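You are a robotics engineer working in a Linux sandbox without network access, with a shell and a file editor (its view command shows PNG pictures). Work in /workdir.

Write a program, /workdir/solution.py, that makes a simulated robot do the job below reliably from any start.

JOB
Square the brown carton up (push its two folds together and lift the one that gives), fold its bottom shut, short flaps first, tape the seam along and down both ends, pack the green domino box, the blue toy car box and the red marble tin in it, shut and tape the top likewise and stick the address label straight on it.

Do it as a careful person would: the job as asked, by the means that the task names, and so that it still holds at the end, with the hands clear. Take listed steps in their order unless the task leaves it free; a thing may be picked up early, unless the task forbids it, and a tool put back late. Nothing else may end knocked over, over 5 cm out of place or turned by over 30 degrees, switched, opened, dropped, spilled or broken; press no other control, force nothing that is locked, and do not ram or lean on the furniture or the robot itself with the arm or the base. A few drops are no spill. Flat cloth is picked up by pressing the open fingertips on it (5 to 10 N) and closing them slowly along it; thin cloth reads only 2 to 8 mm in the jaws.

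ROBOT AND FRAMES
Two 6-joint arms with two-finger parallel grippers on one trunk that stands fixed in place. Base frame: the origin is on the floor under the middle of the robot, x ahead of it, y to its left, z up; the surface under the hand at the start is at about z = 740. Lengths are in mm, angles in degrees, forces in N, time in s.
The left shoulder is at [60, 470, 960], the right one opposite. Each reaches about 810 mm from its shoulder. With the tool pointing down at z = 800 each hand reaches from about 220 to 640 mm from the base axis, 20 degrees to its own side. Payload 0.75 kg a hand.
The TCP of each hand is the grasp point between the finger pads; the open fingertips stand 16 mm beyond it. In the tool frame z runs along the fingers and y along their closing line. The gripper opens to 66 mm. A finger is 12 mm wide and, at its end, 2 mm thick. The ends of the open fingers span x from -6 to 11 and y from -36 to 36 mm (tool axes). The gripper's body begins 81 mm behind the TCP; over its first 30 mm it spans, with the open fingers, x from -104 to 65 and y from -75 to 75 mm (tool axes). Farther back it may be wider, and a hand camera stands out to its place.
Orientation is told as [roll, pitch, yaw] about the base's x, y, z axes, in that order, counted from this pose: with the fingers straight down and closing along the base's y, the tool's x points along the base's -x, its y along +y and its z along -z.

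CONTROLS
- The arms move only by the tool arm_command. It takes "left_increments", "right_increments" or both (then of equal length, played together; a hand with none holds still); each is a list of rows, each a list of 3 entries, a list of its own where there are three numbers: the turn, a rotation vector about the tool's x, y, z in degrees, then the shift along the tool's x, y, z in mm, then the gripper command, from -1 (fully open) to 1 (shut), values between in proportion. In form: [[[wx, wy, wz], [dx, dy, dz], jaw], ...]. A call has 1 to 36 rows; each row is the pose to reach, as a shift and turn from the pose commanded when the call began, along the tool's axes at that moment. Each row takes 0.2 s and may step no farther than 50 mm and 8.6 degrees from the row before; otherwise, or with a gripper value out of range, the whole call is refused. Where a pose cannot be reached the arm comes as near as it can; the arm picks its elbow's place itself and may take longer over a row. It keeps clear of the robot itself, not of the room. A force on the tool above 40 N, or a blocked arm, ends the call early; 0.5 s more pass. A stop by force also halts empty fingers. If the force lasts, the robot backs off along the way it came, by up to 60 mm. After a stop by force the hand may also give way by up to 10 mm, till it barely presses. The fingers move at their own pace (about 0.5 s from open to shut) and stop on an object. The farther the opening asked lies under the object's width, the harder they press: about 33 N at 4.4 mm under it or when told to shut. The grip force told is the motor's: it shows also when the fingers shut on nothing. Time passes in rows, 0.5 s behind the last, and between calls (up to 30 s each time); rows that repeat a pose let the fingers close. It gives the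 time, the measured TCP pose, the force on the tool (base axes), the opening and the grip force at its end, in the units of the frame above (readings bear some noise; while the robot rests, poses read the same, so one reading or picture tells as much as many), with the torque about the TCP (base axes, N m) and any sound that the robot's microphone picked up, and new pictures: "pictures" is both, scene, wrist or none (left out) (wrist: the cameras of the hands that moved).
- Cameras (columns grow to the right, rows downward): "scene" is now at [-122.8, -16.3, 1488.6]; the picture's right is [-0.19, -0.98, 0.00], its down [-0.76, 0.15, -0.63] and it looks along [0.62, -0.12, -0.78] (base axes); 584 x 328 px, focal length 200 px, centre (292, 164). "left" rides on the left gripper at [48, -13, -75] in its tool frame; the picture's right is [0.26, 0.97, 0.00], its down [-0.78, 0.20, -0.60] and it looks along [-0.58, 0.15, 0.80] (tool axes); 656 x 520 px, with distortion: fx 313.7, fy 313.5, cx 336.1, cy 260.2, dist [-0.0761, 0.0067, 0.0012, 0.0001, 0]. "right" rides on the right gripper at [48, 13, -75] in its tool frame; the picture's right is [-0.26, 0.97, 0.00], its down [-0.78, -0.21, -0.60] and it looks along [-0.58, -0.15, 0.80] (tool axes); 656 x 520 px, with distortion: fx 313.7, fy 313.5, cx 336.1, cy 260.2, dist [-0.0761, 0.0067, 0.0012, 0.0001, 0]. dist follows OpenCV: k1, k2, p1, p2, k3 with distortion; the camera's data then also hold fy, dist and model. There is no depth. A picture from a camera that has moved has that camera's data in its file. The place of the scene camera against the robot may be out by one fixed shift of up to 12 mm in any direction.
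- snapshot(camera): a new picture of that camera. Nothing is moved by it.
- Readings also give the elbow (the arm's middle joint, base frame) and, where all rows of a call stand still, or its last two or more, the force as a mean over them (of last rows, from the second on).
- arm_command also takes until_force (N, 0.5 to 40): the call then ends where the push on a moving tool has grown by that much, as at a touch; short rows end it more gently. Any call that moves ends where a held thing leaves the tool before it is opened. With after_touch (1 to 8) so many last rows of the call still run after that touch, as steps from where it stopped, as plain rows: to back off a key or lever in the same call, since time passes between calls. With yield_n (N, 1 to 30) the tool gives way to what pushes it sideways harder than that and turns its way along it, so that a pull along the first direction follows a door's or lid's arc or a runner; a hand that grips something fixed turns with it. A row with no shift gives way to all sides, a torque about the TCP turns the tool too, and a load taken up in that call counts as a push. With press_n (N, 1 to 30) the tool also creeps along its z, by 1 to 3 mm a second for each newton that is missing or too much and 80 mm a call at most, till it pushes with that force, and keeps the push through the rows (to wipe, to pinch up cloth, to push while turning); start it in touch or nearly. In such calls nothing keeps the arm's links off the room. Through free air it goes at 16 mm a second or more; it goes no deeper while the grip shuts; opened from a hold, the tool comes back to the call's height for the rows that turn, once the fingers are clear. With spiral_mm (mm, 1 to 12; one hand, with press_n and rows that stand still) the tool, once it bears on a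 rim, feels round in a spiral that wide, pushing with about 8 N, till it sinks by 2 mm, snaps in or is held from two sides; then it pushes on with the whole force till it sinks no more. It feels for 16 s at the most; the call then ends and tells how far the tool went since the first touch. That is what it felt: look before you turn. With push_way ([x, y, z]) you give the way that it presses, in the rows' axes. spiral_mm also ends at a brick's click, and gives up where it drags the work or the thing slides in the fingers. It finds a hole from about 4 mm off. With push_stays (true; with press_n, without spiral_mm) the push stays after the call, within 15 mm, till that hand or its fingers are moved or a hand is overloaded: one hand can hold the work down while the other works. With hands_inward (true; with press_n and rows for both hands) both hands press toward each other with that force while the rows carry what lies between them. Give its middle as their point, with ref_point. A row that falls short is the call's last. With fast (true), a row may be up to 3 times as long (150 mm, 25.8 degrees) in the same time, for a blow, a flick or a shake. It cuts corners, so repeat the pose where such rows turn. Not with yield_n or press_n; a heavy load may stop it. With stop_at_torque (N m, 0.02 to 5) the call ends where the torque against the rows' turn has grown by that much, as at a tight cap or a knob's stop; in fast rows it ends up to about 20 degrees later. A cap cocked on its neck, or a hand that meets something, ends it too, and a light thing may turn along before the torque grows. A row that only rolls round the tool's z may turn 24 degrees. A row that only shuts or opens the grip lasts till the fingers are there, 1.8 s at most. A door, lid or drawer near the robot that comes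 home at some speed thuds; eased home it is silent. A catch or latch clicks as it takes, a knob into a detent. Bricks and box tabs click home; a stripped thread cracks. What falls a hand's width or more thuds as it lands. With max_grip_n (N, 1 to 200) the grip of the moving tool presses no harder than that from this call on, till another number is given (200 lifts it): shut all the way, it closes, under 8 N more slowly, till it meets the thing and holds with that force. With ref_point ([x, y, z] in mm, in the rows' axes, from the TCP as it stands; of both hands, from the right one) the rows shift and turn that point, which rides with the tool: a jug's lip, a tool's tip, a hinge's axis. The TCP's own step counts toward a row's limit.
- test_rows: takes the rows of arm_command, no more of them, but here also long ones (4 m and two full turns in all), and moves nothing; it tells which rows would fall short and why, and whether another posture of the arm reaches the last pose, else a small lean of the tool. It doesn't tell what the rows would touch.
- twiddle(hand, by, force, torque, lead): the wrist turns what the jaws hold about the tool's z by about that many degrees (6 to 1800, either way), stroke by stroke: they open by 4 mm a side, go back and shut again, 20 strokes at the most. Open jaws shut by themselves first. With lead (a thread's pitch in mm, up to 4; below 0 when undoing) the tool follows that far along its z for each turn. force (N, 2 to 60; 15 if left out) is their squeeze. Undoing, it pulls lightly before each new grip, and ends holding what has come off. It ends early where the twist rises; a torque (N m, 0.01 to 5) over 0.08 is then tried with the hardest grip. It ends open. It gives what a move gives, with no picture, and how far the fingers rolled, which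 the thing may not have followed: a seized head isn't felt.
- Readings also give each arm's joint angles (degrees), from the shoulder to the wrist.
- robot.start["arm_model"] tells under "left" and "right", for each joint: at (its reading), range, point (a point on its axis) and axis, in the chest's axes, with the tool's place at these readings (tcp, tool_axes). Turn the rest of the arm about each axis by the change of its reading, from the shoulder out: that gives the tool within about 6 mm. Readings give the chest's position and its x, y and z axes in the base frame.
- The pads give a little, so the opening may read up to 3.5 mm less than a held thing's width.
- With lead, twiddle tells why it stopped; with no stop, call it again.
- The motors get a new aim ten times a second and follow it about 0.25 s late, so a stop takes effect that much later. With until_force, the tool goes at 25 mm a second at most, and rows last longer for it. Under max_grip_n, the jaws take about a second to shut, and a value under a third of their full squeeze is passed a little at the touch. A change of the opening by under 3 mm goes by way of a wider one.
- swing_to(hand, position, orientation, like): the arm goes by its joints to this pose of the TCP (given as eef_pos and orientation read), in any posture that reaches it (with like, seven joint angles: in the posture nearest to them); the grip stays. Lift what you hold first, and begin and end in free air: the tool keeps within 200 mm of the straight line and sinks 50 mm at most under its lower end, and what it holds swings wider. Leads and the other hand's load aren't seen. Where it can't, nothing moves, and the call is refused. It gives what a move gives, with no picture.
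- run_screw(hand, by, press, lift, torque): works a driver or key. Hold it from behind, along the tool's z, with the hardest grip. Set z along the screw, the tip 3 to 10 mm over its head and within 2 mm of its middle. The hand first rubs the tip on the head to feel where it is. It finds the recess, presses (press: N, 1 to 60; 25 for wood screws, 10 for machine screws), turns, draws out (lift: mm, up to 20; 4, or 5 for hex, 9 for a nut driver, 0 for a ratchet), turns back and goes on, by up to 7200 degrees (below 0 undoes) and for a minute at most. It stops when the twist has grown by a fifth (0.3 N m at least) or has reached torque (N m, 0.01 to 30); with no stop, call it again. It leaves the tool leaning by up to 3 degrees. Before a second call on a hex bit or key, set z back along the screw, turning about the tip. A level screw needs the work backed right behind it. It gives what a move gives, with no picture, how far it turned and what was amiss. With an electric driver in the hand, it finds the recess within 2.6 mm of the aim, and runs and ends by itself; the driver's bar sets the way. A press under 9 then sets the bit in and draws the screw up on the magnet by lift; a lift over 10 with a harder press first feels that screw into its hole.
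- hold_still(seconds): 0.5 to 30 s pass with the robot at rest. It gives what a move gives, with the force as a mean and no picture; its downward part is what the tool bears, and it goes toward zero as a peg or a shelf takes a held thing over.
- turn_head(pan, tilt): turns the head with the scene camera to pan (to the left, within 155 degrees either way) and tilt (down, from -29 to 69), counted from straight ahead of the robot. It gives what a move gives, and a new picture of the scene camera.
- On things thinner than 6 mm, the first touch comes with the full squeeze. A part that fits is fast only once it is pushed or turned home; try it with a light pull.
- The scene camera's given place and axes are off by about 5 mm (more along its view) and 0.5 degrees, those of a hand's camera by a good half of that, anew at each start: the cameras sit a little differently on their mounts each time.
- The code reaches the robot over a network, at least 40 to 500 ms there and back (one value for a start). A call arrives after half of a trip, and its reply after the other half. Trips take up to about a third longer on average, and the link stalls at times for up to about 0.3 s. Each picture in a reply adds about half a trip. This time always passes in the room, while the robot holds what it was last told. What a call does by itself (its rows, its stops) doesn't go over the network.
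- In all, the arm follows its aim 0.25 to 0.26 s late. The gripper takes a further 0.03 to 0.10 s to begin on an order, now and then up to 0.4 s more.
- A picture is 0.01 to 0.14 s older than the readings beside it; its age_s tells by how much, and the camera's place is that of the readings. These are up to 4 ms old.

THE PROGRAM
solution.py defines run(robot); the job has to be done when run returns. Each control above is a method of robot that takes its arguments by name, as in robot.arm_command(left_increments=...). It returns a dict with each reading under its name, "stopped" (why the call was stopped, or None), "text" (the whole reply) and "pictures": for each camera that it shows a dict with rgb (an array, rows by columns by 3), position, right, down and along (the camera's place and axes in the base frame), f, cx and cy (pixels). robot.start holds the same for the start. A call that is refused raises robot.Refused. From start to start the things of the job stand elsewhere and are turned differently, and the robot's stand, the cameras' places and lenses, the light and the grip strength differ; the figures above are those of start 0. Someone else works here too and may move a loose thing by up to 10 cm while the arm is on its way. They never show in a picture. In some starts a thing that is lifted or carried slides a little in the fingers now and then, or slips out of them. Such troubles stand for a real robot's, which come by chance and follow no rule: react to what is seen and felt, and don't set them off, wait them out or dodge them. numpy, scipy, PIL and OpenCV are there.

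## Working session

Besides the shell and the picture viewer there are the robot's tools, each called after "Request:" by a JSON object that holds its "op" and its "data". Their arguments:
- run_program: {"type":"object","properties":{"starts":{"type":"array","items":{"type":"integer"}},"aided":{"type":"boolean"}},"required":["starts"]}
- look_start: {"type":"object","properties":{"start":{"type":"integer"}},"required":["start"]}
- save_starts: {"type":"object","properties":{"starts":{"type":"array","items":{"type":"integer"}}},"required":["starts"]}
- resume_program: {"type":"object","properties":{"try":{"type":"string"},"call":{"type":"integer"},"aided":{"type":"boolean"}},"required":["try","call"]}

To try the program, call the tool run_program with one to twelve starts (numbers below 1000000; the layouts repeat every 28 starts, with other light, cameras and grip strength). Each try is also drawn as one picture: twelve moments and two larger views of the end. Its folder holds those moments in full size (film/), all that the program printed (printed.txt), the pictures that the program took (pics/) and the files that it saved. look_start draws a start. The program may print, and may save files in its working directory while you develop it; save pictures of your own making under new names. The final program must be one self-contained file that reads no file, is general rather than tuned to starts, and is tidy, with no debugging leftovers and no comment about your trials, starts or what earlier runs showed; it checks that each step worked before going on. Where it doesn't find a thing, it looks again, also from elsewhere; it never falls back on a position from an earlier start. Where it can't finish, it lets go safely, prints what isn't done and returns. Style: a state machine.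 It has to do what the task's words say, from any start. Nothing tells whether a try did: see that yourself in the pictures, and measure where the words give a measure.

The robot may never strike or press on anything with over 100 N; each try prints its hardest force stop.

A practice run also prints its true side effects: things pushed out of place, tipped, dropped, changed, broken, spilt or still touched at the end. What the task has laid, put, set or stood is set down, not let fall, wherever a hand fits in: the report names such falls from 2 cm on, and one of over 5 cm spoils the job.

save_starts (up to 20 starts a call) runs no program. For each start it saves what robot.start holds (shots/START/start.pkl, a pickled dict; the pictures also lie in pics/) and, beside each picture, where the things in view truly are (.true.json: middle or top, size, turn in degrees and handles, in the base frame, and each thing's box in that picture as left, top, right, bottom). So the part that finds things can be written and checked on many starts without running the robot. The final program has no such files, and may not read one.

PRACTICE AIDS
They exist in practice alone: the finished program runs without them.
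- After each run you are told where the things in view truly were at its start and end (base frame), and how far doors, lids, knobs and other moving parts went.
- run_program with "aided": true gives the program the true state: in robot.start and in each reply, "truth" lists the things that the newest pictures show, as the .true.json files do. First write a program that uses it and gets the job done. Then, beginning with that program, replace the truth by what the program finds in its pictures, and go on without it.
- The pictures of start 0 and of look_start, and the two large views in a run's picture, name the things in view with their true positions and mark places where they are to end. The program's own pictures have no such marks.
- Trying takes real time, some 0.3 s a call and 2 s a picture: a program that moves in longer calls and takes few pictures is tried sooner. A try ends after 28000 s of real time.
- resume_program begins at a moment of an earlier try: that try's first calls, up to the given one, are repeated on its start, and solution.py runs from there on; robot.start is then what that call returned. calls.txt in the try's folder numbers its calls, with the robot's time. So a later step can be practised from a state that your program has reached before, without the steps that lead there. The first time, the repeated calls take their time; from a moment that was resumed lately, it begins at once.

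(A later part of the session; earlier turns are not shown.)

```bash
cd /workdir && sed -n 1,380p src/h_job.py
```

```text
# ---------------------------------------------------------------- the job

ALL_LOOSE_THINGS = lattice((0, 1000), (-800, 800), (0, 825))
FOLD_SPOTS = 0, 15, -15, 30, -30    # where along a fold a hand may take it
MOST_TRIES = {"inspect": 30, "recover": 10, "hold_shut": 8, "fetch_gun": 8, "tape": 8, "check_tape": 8}

# How a thing goes into the carton: the hand's lean and its grip along the thing, the thing's place along the
# carton, and its sideways tilt on entering, landing and leaving. The tilt keeps the wide gripper between the flaps.
# All goes to the near end, so that the far flap can be folded right in.
Packing = namedtuple("Packing", "thing arm lean grip along entering landing leaving")


class Job(Bench):
    """The state machine. Each state acts, checks what came of it, and gives the next state."""

    def __init__(self, robot):
        super().__init__(robot)
        self.carton = Thing("carton", lying_carton, ["brown"], angles=[FLAT])
        self.gun = Thing("tape gun", tape_gun, ["red", "orange"], width=22,
                         unseen=np.vstack([drum(*ROLLER[:2], 13, 0, 58), lattice((-10,), (-40, 0), (5, 53))]))
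        self.label = Thing("label", label, ["white"], yaws=range(-130, -45, 10),
                           unseen=np.vstack([lattice((-60, 60), (-27, 92), (0, 75)), box(*LABEL, 55, 75)]))
        dominoes = Thing("domino box", partial(cuboid, *DOMINO_BOX), ["green"], ["white"], width=49)
        car = Thing("toy car box", partial(cuboid, *CAR_BOX), ["blue"], ["white", "yellow"], width=44)
        marbles = Thing("marble tin", tin, ["red", "white"], width=55)
        self.things = [self.carton, self.gun, dominoes, car, self.label, marbles]
        self.to_pack = [Packing(dominoes, self.left, 15, 18, -32, -25, -25, -31),
                        Packing(car, self.left, 20, 15, -12, 14, 3, 6),
                        Packing(marbles, self.right, -22, 0, -88, 24, 24, 27)]
        self.carton.yaws = self.label.yaws
        self.doubts = [20]                  # how far the carton's angles may be from what is expected
        self.crease = BOTTOM_UP
        self.folding_place = None           # where both hands reach the carton's ends from above
        self.work_place = None              # where they reach its long walls, and inside
        self.ends_down = False              # whether the upper short flaps have been folded right in
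        self.taped = False                  # whether tape has been seen on the upper seam
        self.trouble = None                 # what last went wrong
        self.after_trouble = "calibrate"    # the state to go on from after recovering
        self.attempt = 0                    # how often the present step has been tried before

    # ------------------------------------------------------------ getting to know the cell

    def calibrate(self):
        self.fences = [ALL_LOOSE_THINGS, instruction_card(NEAREST_EDGE)]
        self.park()
        views = [View(self.picture(), None, None)]
        for arm in self.arms:
            for q in CALIBRATION_VIEWS:
                self.travel(arm, q)
                views.append(View(self.picture(arm), arm, arm.q))
            self.park(arm)
        shared = adjust_bundle(self, views)
        for owner, arm in ((self, None), (self.left, self.left), (self.right, self.right)):
            cameras = [view.camera for view in views if view.arm is arm]
            owner.table_colour = table_colour(cameras)
            for camera in cameras:
                camera.table_colour = owner.table_colour
        level(self, [view.camera for view in views[1:]])
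        if np.sum(shared[1:] < 15) > 4:
            raise Trouble("the cameras share too little to be calibrated")
        self.after_trouble = "survey"
        return "survey"

    def survey(self):
        scene = self.picture()
        for thing in self.things:
            self.find(thing, scene)
        self.edge = table_edge(scene)
        self.fences = [instruction_card(self.edge)]
        ahead = np.clip(self.edge + 95, 388, 412)
        self.folding_place, self.work_place = place(ahead, -60, -90), place(ahead, -70, -40)
        self.after_trouble = "inspect"
        return "inspect"

    # ------------------------------------------------------------ watching the carton

    def inspect(self):
        """Look at the carton, and choose the step that it is ready for."""
        self.look_at_carton()
        if self.carton.shape is lying_carton:
            return "stand_up" if self.carton.angles[0] > 82 else "square" if self.carton.angles[0] > 5 else "make_room"
        near, far, right, left = self.carton.angles[1:]
        self.ends_down &= min(near, far) > 30
        if self.ends_down:
            self.carton.angles[1:3], self.doubts[1:3] = 95, (0, 0)
        out_of_reach, self.trouble = isinstance(self.trouble, OutOfReach), None
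        if max(np.divide(self.carton.pose.gap(self.place), (24, 6))) > (0.4 if out_of_reach else 1):
            return "shift"
        if self.taped:
            return "turn_over" if self.crease == BOTTOM_UP else "stick_label"
        if self.crease == UPRIGHT and self.to_pack:
            return "pack"
        if self.ends_down and min(right, left) > 28:
            return "check_tape" if min(right, left) > 75 else "hold_shut"
        if self.crease == BOTTOM_UP:
            return "fold_sides" if self.ends_down else "fold_bottom_ends"
        return "fold_sides" if self.ends_down and right > 28 else "close_gap"

    @property
    def place(self):
        return self.folding_place if self.crease == BOTTOM_UP and not self.ends_down else self.work_place

    def expect(self, pose, *angles):
        self.carton.pose, self.carton.angles = pose, V(*angles)

    def look_at_carton(self):
        """Measure the carton's pose and angles from both sides. Long flaps that were flat may have sprung up."""
        carton = self.carton
        for offset in (V(-80, 230, 330), V(-30, 180, 380), V(-140, 260, 300)):
            for arm in sorted(self.arms, key=lambda arm: norm(arm.tips - carton.middle)):
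                self.point_camera(arm, carton.middle, offset * V(1, SIDE[arm.side], 1))
            cameras = [self.picture(arm) for arm in (self.left, self.right, None)]
            guesses = [(carton.angles, on_table(25, 12, *self.doubts))]
            if 90 in carton.angles[3:]:
                flat = V(*carton.angles[:3], 90, 90), on_table(25, 12, 2, 0, 0, 0, 0)
                sprung = np.minimum(carton.angles, (90, 95, 95, 48, 48)), on_table(25, 12, 2, 0, 0, 20, 20)
                guesses = [flat] if self.taped else [flat, sprung]
            if self.confirm_best(carton, cameras, guesses, coarsest=32):
                return
            carton.yaws = carton.pose.yaw + np.arange(-80, 81, 10)
            self.find(carton)
        raise Trouble("the carton is not as expected")

    def approach(self, stages, jaw):
        """Bring hands to the first of the stages that they are to pass, and see that the carton has stayed put."""
        for arm in stages[0]:
            self.travel(arm, *(stage[arm] for stage in stages), jaw=jaw)
        self.settle(*stages[0])
        self.check_carton()

    def check_carton(self):
        if self.has_moved(self.carton, self.picture(), 16):
            raise Trouble("the carton has been moved")

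    # ------------------------------------------------------------ squaring the carton

    def behind_fold(self, tube, angle, away=0, across=0):
        """The left hand against the fold that stays on the table, leaning clear of the rising wall."""
        lean, rise = np.interp(angle, (30, 60, 88), (14, 26, 50)), np.interp(angle, (25, 50, 70), (-3, 7, 14))
        tips = (-LENGTH / 2 - 6 * cosd(lean) - away, across, 11 * sind(lean) + rise)
        return within_reach("left", hand(tube, tips, slant(lean, 1, 0), (-1, 0, 0)))

    def on_fold(self, tube, angle, away=0, across=0, overlap=20):
        """The open right hand at the fold that rises: the outer finger behind it, the inner one over the top wall."""
        lean = np.interp(angle, (0, 25, 90, 105, 135), (22, 18, 18, 8, 2))
        overlap = min(overlap, np.interp(angle, (0, 45, 80), (13, 16, 20)), 66 * sind(lean))
        top = 2 * CARD + WIDTH * sind(angle) + 1
        under = overlap * sind(min(lean, 90 - angle)) / cosd(min(lean, 90 - angle))
        outer = V(LENGTH / 2 + WIDTH * cosd(angle) + CARD * sind(angle) - under + away, across, top - overlap)
        return hand(tube, outer + 33 * V(-cosd(lean), 0, sind(lean)), slant(lean, -1, 0), (0, -1, 0))

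    def make_room(self):
        """If a hand does not fit in behind a fold, draw the flat carton aside with a hand pressed on it."""
        right, flat, solids = self.right, self.carton.pose, Solids(self.surroundings(self.carton, table=False))

        def room(shift):
            tube = flat.shifted(shift, 0, 0)
            rooms = (max(self.room([{arm: hold(tube, FLAT, 10, across)}], solids) for across in FOLD_SPOTS)
                     for arm, hold in zip(self.arms, (self.behind_fold, self.on_fold)))
            return min(14, *rooms) - 0.2 * abs(shift)

        def on_top(along, rise):
            return {right: hand(flat, (170 + along, 0, 2 * CARD + rise), slant(10, -1, 0), (1, 0, 0))}

        shift = max((0, 15, -15, 25, -25, 35), key=room)
        if shift == 0 or self.attempt > 1:
            return "loosen"
        self.approach([on_top(0, 40), on_top(shift, 0)], OPEN)
        self.move(on_top(0, 2), step=8)
        self.bear_down(right, 8)
        self.move({right: right.goal + 1.2 * shift * flat.R[:, 0]}, step=5, hold=2)
        self.move({right: right.goal + 50 * UP}, step=10, push={right: NO_PUSH})
        self.carton.pose = flat.shifted(shift, 0, 0)
        return "inspect"

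    def lift_fold(self, start, last, overlap, most_force):
        """Push the two folds together and lift the one that gives. Gives the hands' poses, by the angle."""
        left, right, first, along = self.left, self.right, self.carton.pose, self.carton.pose.R[:, 0]
        holds = {left: self.behind_fold, right: partial(self.on_fold, overlap=overlap)}

        def slid(share, angle):
            """The tube slides along as it opens, so that the left hand has room to lean."""
            return first.shifted(share * WIDTH * (cosd(start) - cosd(min(angle, 88))), 0, 0)

        spots = {arm: self.roomiest(FOLD_SPOTS, lambda across: [{arm: holds[arm](first, start, 8, across)}],
                                    self.carton, enough=10) for arm in self.arms}
        slide = self.roomiest(sorted((0.15, 0.3, 0.45, 0.6, 0.75), reverse=not self.attempt),
                              lambda share: [{left: self.behind_fold(slid(share, 88), 88, 0, spots[left])}],
                              self.carton)
        tube = partial(slid, slide * (start < 60))

        def hands(angle, away=0, rise=0):
            return {arm: holds[arm](tube(angle), angle, away, spots[arm]) + rise * UP for arm in self.arms}

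        def squeeze(angle):
            force = min(np.interp(angle, (9, 18, 25, 32, 40, 55, 70, 80), (29, 22, 16, 12, 9, 6, 4, 3)), most_force)
            return {left: force * along - np.interp(angle, (25, 40), (7, 0)) * UP, right: -force * along}

        for arm in self.arms:
            self.travel(arm, *(stage[arm] for stage in (hands(start, 10, 70), hands(start), hands(last))),
                        jaw=SHUT if arm is left else OPEN)
        self.move(hands(start, 10, 22))
        self.settle(left, right, within=1.5)
        self.check_carton()
        self.move(hands(start, 10), step=5)
        self.settle(right, within=1)
        self.move(hands(start, -3), step=4)
        self.press(squeeze(start), rows=6)
        stops = [start] + [angle for angle in (9, 18, 25, 32, 40, 55, 70, 88) if start < angle <= last]
        for lower, upper in zip(stops, stops[1:]):
            self.move([hands((lower + upper) / 2), hands(upper)], step=7, spin=4, push=squeeze(upper))
        self.expect(tube(last), last)
        return hands

    def let_fold_down(self, hands, first, last):
        along = self.carton.pose.R[:, 0]
        self.move([hands(angle) for angle in np.linspace(first, last, 6)], step=10,
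                  push={self.left: 4 * along, self.right: -4 * along})
        self.move([hands(last, 10), hands(last, 10, 50)], step=10, push={arm: NO_PUSH for arm in self.arms})
        slid_back = along @ (hands(last)[self.left].p - hands(first)[self.left].p)
        self.expect(self.carton.pose.shifted(slid_back, 0, 0), last)

    def loosen(self):
        """Open the flat tube a little, for good. It gives most easily to a fingertip level with the crease."""
        hands = self.lift_fold(FLAT, 40, (7, 9.5, 5, 13, 7)[self.attempt], 20 + 4 * self.attempt)
        self.let_fold_down(hands, 40, 10)
        return "inspect"

    def square(self):
        """Raise the fold, and bend the tube on so far that it springs back to square."""
        left, right, start, along = self.left, self.right, self.carton.angles[0], self.carton.pose.R[:, 0]

        def bend(first, last, push):
            arc = [hands(angle)[right] for angle in np.linspace(first, last, 7)[1:]]
            self.move({right: arc}, step=9, push={right: push})

        hands = self.lift_fold(start, 88, 20, 20)
        if not self.confirm(self.carton, [self.picture()], on_table(15, 8, 15)) or self.carton.angles[0] < 74:
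            self.let_fold_down(hands, 88, start)
            raise Trouble("the fold does not rise")
        self.press({left: NO_PUSH})
        self.bear_down(right, 13)
        self.move({left: [left.goal.shifted(0, 0, -20), left.goal.shifted(0, 0, -110) + 40 * UP]}, step=12)
        self.park(left)
        most = 137 + 3 * self.attempt
        for back in (92, 86):
            bend(90, 110, -along - 8 * UP)
            bend(110, most, -5 * UP)
            bend(most, back, -3 * UP)
        self.move({right: [hands(86, 6, 15)[right], hands(86, 30, 70)[right]]}, step=10, push={right: NO_PUSH})
        self.carton.angles[0] = 86
        return "inspect"

    # ------------------------------------------------------------ turning the carton between both hands

    def carry(self, hands, way):
        """Squeeze the carton between the hands, take it along a way of frames and tilts, and let go."""
        left, right = self.arms
        stages = [hands(*stop) for stop in way]

        def beside(stop, away, rise):
            return {arm: within_reach(arm.side, pose + rise * UP) for arm, pose in hands(*stop, away).items()}

        def squeeze(stage):
            inward = 8 * unit(stage[right].p - stage[left].p)
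            return {left: inward, right: -inward}

        self.approach([beside(way[0], 28, 20)] + stages, jaw_for(42))
        self.move([beside(way[0], 12, 0), stages[0]], step=6)
        self.press(squeeze(stages[0]))
        if norm(right.pose.p - left.pose.p) < norm(stages[0][right].p - stages[0][left].p) - 12:
            raise Trouble("the carton is not between the hands")
        self.move(stages[1], step=7, spin=4)
        self.move(stages[2:-1], spin=5, push=squeeze(stages[-1]))
        self.move(stages[-1], step=5)
        self.press({left: NO_PUSH, right: NO_PUSH})
        self.move([beside(way[-1], 14, 8), beside(way[-1], 34, 60)], step=10)

    def stand_up(self):
        """Tip the tube onto its top end, so that the bottom flaps point up."""
        def hands(frame, tilt, away=0):
            return {arm: hand(frame, (end * (END + away + 6 * sind(tilt)), 0, 0), slant(90 - tilt, -end, 0), (0, 0, -1))
                    for arm, end in zip(self.arms, (-1, 1))}

        lying = self.carton.pose.shifted(0, -18, 88)
        standing = self.folding_place @ Pose((0, 0, 152), Rx(-90))
        tilt = self.roomiest((30, 38, 22, 14), lambda t: [hands(lying, t, 28), hands(lying, t)],
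                             self.carton, table=True)
        turning = [((lying + 110 * UP).blend(standing + 46 * UP, t), 0) for t in np.linspace(0.2, 1, 5)]
        self.carry(hands, [(lying, tilt), (lying + 80 * UP, 0)] + turning + [(standing + 15 * UP, 0), (standing, 0)])
        self.carton.shape, self.doubts = partial(standing_carton, BOTTOM_UP), [5, 15, 15, 15, 15]
        self.expect(self.folding_place, 0, 0, 0, 0, 0)
        return "inspect"

    def on_walls(self, half, twists, frame, tilt, away=0):
        """Both hands on the walls that lie across a frame's y axis, each tilted up and twisted about that axis."""
        return {arm: hand(frame @ Pose((0, 0, 0), Ry(twist)), (0, side * (half + away + 6 * sind(abs(tilt))), 0),
                          slant(90 - tilt, 0, -side), UP) for arm, side, twist in zip(self.arms, (1, -1), twists)}

    def turn_over(self):
        """Roll the carton over between the hands, onto its taped bottom."""
        start, end = self.carton.pose + 116 * UP, self.work_place @ Pose((0, 0, 73), Ry(180))
        rolling = [(Pose(self.work_place.p + 222 * UP, Rz(-22) @ Ry(-angle)), 0) for angle in range(0, 181, 15)]
        way = [(start, 40), (start + 30 * UP, 34)] + rolling + [(end + 15 * UP, -42), (end - 3 * UP, -42)]
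        twists = self.roomiest(product((-18, -30, -6), (15, 28, 2)),
                               lambda twists: [self.on_walls(FLANK, twists, *stop) for stop in way],
                               self.carton, enough=12, table=True)
        self.carry(partial(self.on_walls, FLANK, twists), way)
        self.crease, self.carton.shape, self.doubts = UPRIGHT, partial(standing_carton, UPRIGHT), [2, 5, 5, 5, 5]
        self.carton.print_colours = ["green", "blue", "red"]
        self.expect(self.work_place, -self.carton.angles[0], 0, 0, 0, 0)
        self.ends_down = self.taped = False
        return "inspect"

    def shift(self):
        """Bring a carton that has been displaced back to its place, by the two walls that the hands reach best."""
        def way(half, tilt):
            between_hands = Pose((0, 0, self.crease - 45), Rz(90 * (half == END)))
            start, end = self.carton.pose @ between_hands, self.place @ between_hands
            return [(frame, tilt) for frame in (start, start + 10 * UP, end + 10 * UP, end)]

        def stages(option):
            tilt, half, twists = option
            return [self.on_walls(half, twists, *stop, away) for stop, away in zip(way(half, tilt), (28, 0, 0, 28))]

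        options = product((42, 52, 30, 62), (FLANK, END), product((0, 25, -25, 45, -45), repeat=2))
        tilt, half, twists = self.roomiest(options, stages, self.carton, table=True)
        self.carry(partial(self.on_walls, half, twists), way(half, tilt))
        self.carton.pose = self.place
        return "inspect"

    # ------------------------------------------------------------ folding the flaps

    def over_end(self, frame, along, rise):
        """An open hand over an end of the carton, its fingers one behind the other along it."""
        return hand(frame, (along, 20, self.crease - 4 + rise), slant(15, 0, 1), (0, -1, 0))

    def behind_short_flap(self, end, angle, away=0):
        """The inner finger behind a short flap, so that the outer one stays outside the wall."""
        out = np.interp(angle, (0, 24, 90), (18, 4, 2)) + away
        along = END + 31.5 - 50 * sind(angle) + out * cosd(angle)
        return self.over_end(self.carton.pose, end * along, 50 * cosd(angle) + 2 * sind(angle))

    def pinch_ends(self, ends, goal=None):
        """Pinch short flaps against their walls: from there they spring back to level.

        With a goal, the carton is shifted there by them.
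        """
        def hands(frame, along, rise):
            return {arm: self.over_end(frame, end * along, rise) for arm, end in ends.items()}

        start = self.carton.pose
        self.move(hands(start, END - 6, -30), jaws={arm: [jaw_for(14)] for arm in ends}, step=4, hold=2)
        if max(arm.gap for arm in ends) > 28:
            raise Trouble("a short flap does not go right in")
        if goal:
            self.move([hands(start.blend(goal, t), END - 6, -30) for t in np.linspace(0, 1, 13)[1:]])
            self.carton.pose = goal
        self.move(hands(self.carton.pose, END - 12, -30), jaws={arm: [jaw_for(40)] for arm in ends}, hold=1)
        self.move([{arm: within_reach(arm.side, pose) for arm, pose in hands(self.carton.pose, along, rise).items()}
                   for along, rise in ((END - 12, 30), (END + 35, 70))], step=10)
        self.ends_down = True

    def behind_long_flap(self, arm, along, angle, away=0):
        side, (lean, half, x) = SIDE[arm.side], (28, 8, (0, -1, 0)) if arm is self.left else (35, 2, (-1, 0, 0))
        flap = self.carton.pose @ Pose((along, side * (FLANK - CARD / 2), self.crease), Rx(side * angle))
        out = CARD / 2 + away + half * max(cosd(angle + lean), 0)
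        tips = flap.at(0, side * out, np.interp(angle, (45, 90), (56, 50)))
        return within_reach(arm.side, hand(self.carton.pose, self.carton.pose.local(tips), slant(lean, 0, -side), x))

    def fold_long(self, arms, along):
        """Fold long flaps down with shut fingers, and keep them pressed."""
        flaps = {arm: 4 if arm is self.left else 3 for arm in arms}
        starts = {arm: min(self.carton.angles[flap], 45) for arm, flap in flaps.items()}
        outside = [{arm: within_reach(arm.side, self.behind_long_flap(arm, along, start, 25 + start / 2)
                                      + rise * max(40 - start, 0))
                    for arm, start in starts.items()} for rise in (UP, 0 * UP)]
        arcs = [{arm: self.behind_long_flap(arm, along, start + t * (92 - start)) for arm, start in starts.items()}
                for t in np.linspace(0, 1, 11)]
```

```bash
cd /workdir && sed -n 381,724p src/h_job.py; cat src/y_run.py
```

```text
        self.approach(outside + arcs, SHUT)
        self.doubts[3:] = 25, 25
        self.move(outside[1:] + arcs, step=10)
        self.press({arm: -14 * UP for arm in arms})
        self.carton.angles[list(flaps.values())] = 90
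        if max(self.carton.pose.local(arm.tips)[2] for arm in arms) > self.crease + 16:
            raise Trouble("a long flap does not go down")

    def release_long(self, along):
        arcs = [{arm: self.behind_long_flap(arm, along, angle, away) for arm in self.arms}
                for angle, away in ((85, 4), (60, 4), (35, 6), (30, 50))]
        self.move(arcs[0], push={arm: NO_PUSH for arm in self.arms})
        self.move(arcs[1:], step=12)
        self.carton.angles[3:] = 44

    def fold_bottom_ends(self):
        ends = {self.left: -1, self.right: 1}
        arcs = [{arm: self.behind_short_flap(end, angle) for arm, end in ends.items()} for angle in range(0, 127, 9)]
        self.approach([{arm: self.behind_short_flap(end, 0, 20) for arm, end in ends.items()}] + arcs, OPEN)
        self.carton.angles[1:3] = 40
        self.move(arcs, step=10)
        self.pinch_ends(ends, self.work_place @ Pose((0, 0, 0), Rz(7)))
        return "inspect"

    def fold_second(self, arm, along):
        """Fold a long flap while the other hand keeps its own one pressed, and so steadies the carton."""
        self.confirm(self.carton, [self.picture()], on_table(15, 6, *0 * self.carton.angles))
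        self.fold_long([arm], along)

    def fold_sides(self):
        """Fold both long flaps at once, so that the light carton is not pushed away, unless one is half down."""
        half_down = [arm for arm, angle in zip((self.right, self.left), self.carton.angles[3:]) if angle > 28]
        self.fold_long(half_down or self.arms, -30)
        if half_down:
            self.fold_second(self.other(half_down[0]), -30)
        self.release_long(-30)
        return "inspect"

    def fold_top(self):
        """The left hand holds the near flap down and steadies the carton, till a long flap lies over the short ones."""
        left, right = self.arms

        def near(angle, away=0):
            flap = Pose((CARD / 2 - END, 65, self.crease - 4), Ry(angle))
            tips = flap.at(-CARD / 2 - away - 9 * abs(cosd(angle + 52)), 0, np.interp(angle, (30, 90), (52, 44)))
            return hand(self.carton.pose, tips, slant(52, 1, 0), (-1, 0, 0))

        arcs = [{left: near(min(angle, 104)), right: self.behind_short_flap(1, angle)} for angle in range(0, 127, 9)]
        self.approach([{left: near(0, 22), right: self.behind_short_flap(1, 0, 20)}] + arcs, OPEN)
        self.carton.angles[1:3], self.doubts[1:3] = 40, (15, 15)
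        self.move(arcs[:11], step=10)
        self.move(arcs[11:], step=10, push={left: -5 * UP})
        self.pinch_ends({right: 1})
        self.grip({left: jaw_for(48)}, push={left: self.carton.pose.R @ V(0, -5, -5)})
        self.carton.angles[1:3] = 95
        self.fold_long([right], -60)
        self.grip({left: OPEN})
        self.move({left: left.goal.shifted(0, 0, -85)}, step=12, push={left: NO_PUSH})
        self.fold_second(left, -60)
        self.release_long(-60)
        return "inspect"

    # ------------------------------------------------------------ taping

    def hold_shut(self):
        """The right hand presses its long flap flat, and the left one takes both over, astride the seam."""
        left, right = self.arms

        def astride(across, rise, lean):
            return hand(self.carton.pose, (-65, across, self.crease + rise), slant(lean, 1, 0), (-1, 0, 0))

        self.locate(self.gun, right)
        self.fold_long([right], 30)
        self.travel(left, astride(16, 100, 25), astride(0, 0, 34), jaw=OPEN)
        self.settle(left)
        self.move({left: [astride(16, 45, 30), astride(0, 4, 34)]}, step=8, push={left: -8 * UP})
        self.press({left: -22 * UP}, rows=4)
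        self.move({right: right.goal.shifted(0, 0, -70)}, step=12, push={right: NO_PUSH})
        self.carton.angles[3:] = 90
        from_above = self.view(right, self.carton.pose.at(30, 0, self.crease), 220 * UP)
        if not self.confirm(self.carton, [from_above], on_table(12, 6, 0, 0, 0, 0, 0)):
            raise Trouble("the carton's top is not clear to see")
        if self.carton.pose.local(left.tips)[2] > self.crease + 16:
            raise Trouble("the flaps are not held down")
        return "fetch_gun"

    def gun_at(self, along, height, pitch, across=0):
        """The right tool's pose that has the gun's roller at that place by the carton, square to the nearest wall.

        At the near wall the hand comes right behind the roller, or the push would turn the gun in the fingers.
        """
        near = along < -END
        yaw = 3 * near - self.carton.angles[0] * (abs(along) > END)
        roller = Pose((along, across + 5 * near, height), Rz(yaw) @ Ry(pitch) @ Rx(90))
        return self.carton.pose @ roller @ Pose(-ROLLER) @ self.right.hold.inv()

    def fetch_gun(self):
        """Pick the gun up. Its weight turns it in the fingers, so set its angle against the carton's wall."""
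        right = self.right

        def grasp(lean):
            return Pose((-38, -17, 19), axes(slant(lean, 1, 0), x=V(1, 0, 0)))

        def by_wall(away, rise=0):
            return self.gun_at(80, self.crease - 30 + rise, 105, -FLANK - ROLLER[2] - away)

        self.pick_up(right, self.gun, [grasp(42), grasp(36)], 44, GUN_WEIGHT, (6, -6, 12, -12, 18, -18))
        self.travel(right, by_wall(55), by_wall(0))
        right.hold = grasp(32).inv()
        self.move({right: by_wall(0)}, step=10, spin=3)
        self.move({right: [by_wall(25), by_wall(25, 70)]})
        return "tape"

    def tape(self):
        """Roll tape up the far wall, along the seam and down the near wall, and cut it by pitching the gun."""
        left, right, carton, tool = self.left, self.right, self.carton.pose, self.gun_at
        top, wall = self.crease + CARD / 2, END + ROLLER_RADIUS
        foot, riding = top - TAPE_TAIL, top + ROLLER_RADIUS

        def roll(along, height, pitch, push_along, push_up, **options):
            """Take the roller there while it pushes. Gives where it has got to."""
            push = carton.R @ V(push_along, 0, push_up + GUN_WEIGHT)
            brace = carton.R @ V(-0.7 * push_along * (abs(along) > END), 0, left.push[2])
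            self.move({right: tool(along, height, pitch), left: left.goal}, push={right: push, left: brace},
                      **{"step": 6, "spin": 4, **options})
            return carton.local(self.gun.pose.at(ROLLER))[::2]

        def up_far_wall(pitch):
            return [{right: tool(wall + 20, foot, pitch)}, {right: tool(wall, top + 25, pitch)}]

        def down_near_wall(pitch):
            return [{right: tool(-wall - 12, top - depth, pitch + depth / 3)} for depth in (0, 33)]

        way = ((wall, top + 40, 90), (wall + 20, top, 120), (0, top, 90), (-wall, top, 38), (-wall, foot, 28))
        self.travel(right, *(tool(*stop) for stop in way))
        self.check_hold(right, left, None)
        steep = self.roomiest((135, 130, 125, 120), up_far_wall, self.carton, enough=10, table=True)
        shallow = self.roomiest(range(6, 31, 4), down_near_wall, self.carton, enough=10, table=True)
        self.move({right: [tool(wall + 24, top + 15, 105), tool(wall + 20, foot + 20, steep - 5)]})
        snug = right.gap
        for force in (10, 13, 16):
            roll(wall + 14, foot + 8, steep, 0, 0, step=20)
            self.settle(right, within=1.5)
            self.sounds.clear()
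            roll(wall, foot + 8, steep, 0, 0)
            far, _ = roll(wall, foot + 8, steep, -force, 0, hold=2)
            far, _ = roll(far, top, steep, -force, 3)
            if "rip" in self.sounds:
                break
            roll(wall + 14, top, steep, 0, 0)
        else:
            raise Trouble("the tape does not take")
        for above in riding + np.arange(2, 45, 6):
            # The push prises the fingers apart, and the roller trails below its reading by that.
            if roll(far - 1, above, steep, -6, 3)[1] - 5 - 6.5 * (right.gap - snug) > riding - 3:
                roll(END - 6, above - 5, 118, -3, 0)
                along, height = roll(END - 12, riding + 1, 110, -3, -7)
                if along < END - 11 and height > top - 3:
                    break
        else:
            raise Trouble("the roller does not get over the edge")
        _, height = roll(80, riding, 100, -3, -9)
        roll(28, height, 95, -3, -9)
        self.hold_aside()
        roll(-60, height, 78, -3, -10)
        roll(-wall - 10, height, 66, -2, -10)
        self.sounds.clear()
        for force in (13, 16, 19):
            # The roller springs off the edge, and the tape goes on only from near where it last stuck.
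            roll(-wall - 12, top, shallow, 0, 0, step=12, spin=6)
            self.settle(right, within=3)
            roll(-wall, top - 3, shallow, force - 1, 0, hold=1)
            near, _ = roll(-wall, top - 18, shallow + 6, force, 0)
            roll(near, top - 33, shallow + 11, force, 0, hold=1)
            roll(near, foot + 3, 40, force, 0, spin=3)
            roll(near, foot - 4, 56, force - 1, 0, spin=2)
            roll(-wall - 24, foot, 55, 0, 0)
            if "snap" in self.sounds:
                break
        self.move({right: tool(-wall - 34, top + 60, 55)})
        self.press({left: NO_PUSH}, rows=2)
        self.move({left: left.goal.shifted(0, 0, -80)})
        self.put_back(right)
        return "inspect"

    def hold_aside(self):
        """Move the left hand out of the gun's way, and let it hold the carton from beside the tape."""
        left, toward = self.left, V(cosd(50), -sind(50), 0)
        beside = hand(self.carton.pose, (-30, 69, self.crease + 4), slant(42, *toward[:2]), -toward)
        self.press({left: NO_PUSH}, rows=2)
        self.move({left: left.goal + 25 * UP}, jaws={left: [SHUT]})
        self.move({left: [beside + 23 * UP, beside]})
        self.press({left: -22 * UP})

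    def check_tape(self):
        """All along the seam and down both walls, the tape's colour has to stand out from the card beside it."""
        carton, top = self.carton.pose, self.crease + CARD / 2
        middle, sides = range(-12, 13, 3), [y for y in range(-66, 67, 3) if abs(y) > 44]
        for end in (-1, 1):
            camera = self.view(self.right, carton.at(end * END, 0, top - 10), carton.R @ V(90 * end, -70, 160))
            for along, depth in [(along, 0) for along in range(0, 109, 12)] + [(END, depth) for depth in (12, 21, 30)]:
                tape, card = (camera.warmth(carton.at(lattice((end * along,), ys, (top - depth,))))
                              for ys in (middle, sides))
                if tape < card + 0.25:
                    return "hold_shut"
        self.taped, self.carton.angles[3:] = True, 90
        return "turn_over" if self.crease == BOTTOM_UP else "stick_label"

    # ------------------------------------------------------------ packing

    def pack(self):
        thing, arm, lean, grip, along, entering, landing, leaving = self.to_pack[0]
        grasps = [hand(Pose((0, 0, thing.points[:, 2].max()), Rz(yaw)), (grip, 0, -16), slant(lean, 1, 0), (-1, 0, 0))
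                  for yaw in range(0, 360, 20 if thing.shape is tin else 180)]
        self.pick_up(arm, thing, grasps, 66, 1.5)
        carton, across = self.carton.pose, (0, 4, -4, 7)[self.attempt % 4]

        def lowered(height):
            """The tool when the thing is that far above the carton's floor. It passes the flaps nearer the middle."""
            tilt = np.interp(height, (8, 55, 125, 175), (landing, entering, entering, entering / 2))
            middle = np.interp(height, (125, 175), (along, 0.75 * along))
            tool = Pose((0, 0, 0), Rx(tilt) @ axes(slant(lean, 1, 0), x=V(-1, 0, 0)))
            load = tool.at(arm.load)
            tool += V(middle - load[:, 0].mean(), across - tool.at(0, 0, -86)[1], 2 * CARD + height - load[:, 2].min())
            return within_reach(arm.side, carton @ tool, 592)

        self.travel(arm, lowered(215), lowered(150), lowered(0))
        self.check_hold(arm, arm)
        self.settle(arm)
        self.check_carton()
        self.move({arm: [lowered(175), lowered(140)]}, step=15)
        self.settle(arm)
        heights = [110, 85, 60, 35, 10]
        for i, height in enumerate(heights):
            self.move({arm: lowered(height)}, step=10)
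            if arm.pose.p[2] - arm.goal.p[2] > 13:
                self.move({arm: [lowered(h) for h in heights[i::-1] + [125, 175, 215]]}, step=15)
                raise Trouble("something is in the way of the %s" % thing.name)
        self.move({arm: lowered(-1)}, step=4, push={arm: NO_PUSH})
        aside = arm.goal.turned((leaving - landing) * carton.R[:, 0], arm.goal.at(0, 0, -86))
        way_out = [aside, aside.shifted(0, 0, -18)] + [lowered(h) for h in (55, 125, 175, 200)]
        self.let_go(arm)
        self.move({arm: way_out}, step=12)
        return "check_packed"

    def check_packed(self):
        """The thing's colour has to show inside the carton."""
        thing, arm = self.to_pack[0][:2]
        camera = self.view(arm, self.carton.pose.at(-20, 0, 40), 300 * UP)
        inside = self.carton.pose.at(lattice(range(-116, 117, 3), range(-81, 82, 3), (45,)))
        if camera.share(thing.colours[0], inside)[0] > 0.003:
            self.things.remove(thing)
            self.to_pack.pop(0)
        else:
            thing.pose = None
        return "inspect"

    def close_gap(self):
        """Slide the middle box up against the tin, out of the far flap's way."""
        left, carton = self.left, self.carton.pose

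        def over_box(rise):
            tilt = np.interp(rise, (14, 50), (6, 14))
            frame = carton @ Pose((0, 96 * sind(tilt), 2 * CARD + CAR_BOX[2] + rise), Rx(tilt))
            return within_reach(left.side, hand(frame, (0, 0, 0), slant(20, 1, 0), (-1, 0, 0)), 592)

        way_in = [{left: over_box(rise)} for rise in (175, 110, 50, 14)]
        self.approach(way_in, SHUT)
        self.move(way_in, step=14)
        got_in = left.pose.p[2] - left.goal.p[2] < 13
        if got_in:
            self.drag(left, over_box(0), carton.R @ V(-8, 0, 0))
            self.move({left: left.goal + 12 * UP}, step=6, push={left: NO_PUSH})
        self.move(way_in[-2::-1], step=14)
        if not got_in:
            raise Trouble("the hand does not get into the carton")
        self.look_at_carton()
        return "fold_top"

    # ------------------------------------------------------------ the label

    def stick_label(self):
        """Pinch the label's free edge, peel it off, lay its other edge on the carton and press it on."""
        left, right, sticker = self.left, self.right, self.label

        def pinch(frame, twist, back=0):
            tool = Pose((0, -36, 72), Rx(-25) @ Rz(twist) @ axes(V(0, 1, 0), x=V(1, 0, 0)))
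            return frame @ tool.shifted(0, 0, -16 - back)

        def presser(along, rise):
            return hand(top, (along, 0, rise), slant(20, -0.9, 0.44), (-1, 0, 0))

        self.locate(sticker, left)
        self.carton.print_colours = ["white"]
        feeder = sticker.pose
        twist = self.roomiest((0, 10, -10, 18, -18, 26, -26, 34, -34),
                              lambda t: [{left: pinch(feeder, t, back)} for back in (45, 0)], sticker, enough=24)
        self.travel(left, pinch(feeder, twist, 45), pinch(feeder, twist), jaw=jaw_for(30))
        self.settle(left, within=1.5)
        self.move({left: pinch(feeder, twist)}, step=6)
        self.settle(left, within=1.5)
        self.grip({left: SHUT})
        taken_at = left.q
        self.move({left: pinch(feeder.shifted(0, 0, 15), twist)}, step=3)
        self.move({left: pinch(feeder.shifted(0, -15, 45), twist)}, step=5)
        self.move({left: pinch(feeder.shifted(0, -45, 120), twist)}, step=10)
        left.held, left.hold, self.taken_at = Thing("label", label, ["white"]), pinch(ORIGIN, twist).inv(), taken_at
        for _ in range(3):
            top = self.carton.pose.shifted(0, -LABEL_ASIDE, self.crease + CARD / 2)
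            laid = top @ Pose((8, 0, 36 - 72), Rz(-90))
            self.travel(left, pinch(laid + 75 * UP, twist), pinch(laid, twist))
            if not self.has_moved(self.carton, self.picture(), 10):
                break
        self.move({left: pinch(laid + 20 * UP, twist)}, step=10)
        self.settle(left, within=1.5)
        self.move({left: pinch(laid, twist)}, step=4)
        left.held = None
        self.travel(right, presser(32, 35), presser(32, 0), jaw=jaw_for(50))
        self.move({right: presser(32, 1)}, step=6)
        self.press({right: -8 * UP})
        self.move({left: left.goal + 5 * UP}, jaws={left: [jaw_for(12)]}, hold=2)
        self.move({left: pinch(laid + 5 * UP, twist, 30)}, step=4)
        self.move({left: left.goal.shifted(0, 0, -40) + 70 * UP})
        self.park(left)
        for along in (0, -34):
            self.move({right: [right.goal + 30 * UP, presser(along, 30)]}, push={right: NO_PUSH})
            self.move({right: presser(along, 1)}, step=6)
            self.press({right: -8 * UP})
        self.move({right: right.goal + 60 * UP}, push={right: NO_PUSH})
        return "check_label"

    def check_label(self):
        """The label has to lie on the carton, in line with its edges."""
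        camera = self.view(self.right, self.carton.pose.at(0, 0, self.crease), V(-20, -40, 260))
        self.confirm(self.carton, [camera], on_table(15, 8, *0 * self.carton.angles))
        top = self.carton.pose.shifted(0, 0, self.crease + CARD / 2)
        stuck = Thing("label", partial(cuboid, *LABEL, 0.2), ["white"], yaws=top.yaw + np.arange(45, 136, 10))
        match = search(stuck, camera, level=top.p[2])
        if match.quality < 0.5 or np.abs(top.local(stuck.pose.p)).max() > FLANK:
            return "inspect"
        if abs(wrap(stuck.pose.yaw - top.yaw, 90)) > 10:
            print("Not done: the label is on the carton, but not straight.")
        self.park()
        return "done"

    # ------------------------------------------------------------ running the states

    def recover(self):
        self.back_off()
        if self.crease == UPRIGHT and self.to_pack and not self.to_pack[0].thing.pose:
            return "check_packed"
        return self.after_trouble

    def not_done(self):
        """The parts of the job that are still open."""
        bottom_up = self.crease == BOTTOM_UP
        parts = [("squaring the carton", self.carton.shape is lying_carton),
                 ("shutting and taping its bottom", bottom_up and not self.taped),
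                 *(("packing the " + packing.thing.name, True) for packing in self.to_pack),
                 ("shutting and taping its top", bottom_up or not self.taped), ("sticking the label on", True)]
        return ", ".join(name for name, is_open in parts if is_open)

    def work(self, state):
        """Go from state to state till the job is done, or till a step has been tried too often."""
        visits = Counter()
        troubles = Trouble, self.robot.Refused, ValueError, cv2.error      # the last two where a picture is of no use
        while state != "done":
            step = state, self.crease, len(self.to_pack)
            self.attempt, visits[step] = visits[step], visits[step] + 1
            if self.attempt >= MOST_TRIES.get(state, 5):
                with suppress(*troubles):
                    self.back_off()
                print("Not done:", self.not_done())
                return
            try:
                state = getattr(self, state)()
            except troubles as trouble:
                print("%s: %s" % (state, trouble))
                state, self.trouble = "recover", trouble


def run(robot):
    Job(robot).work("calibrate")
```

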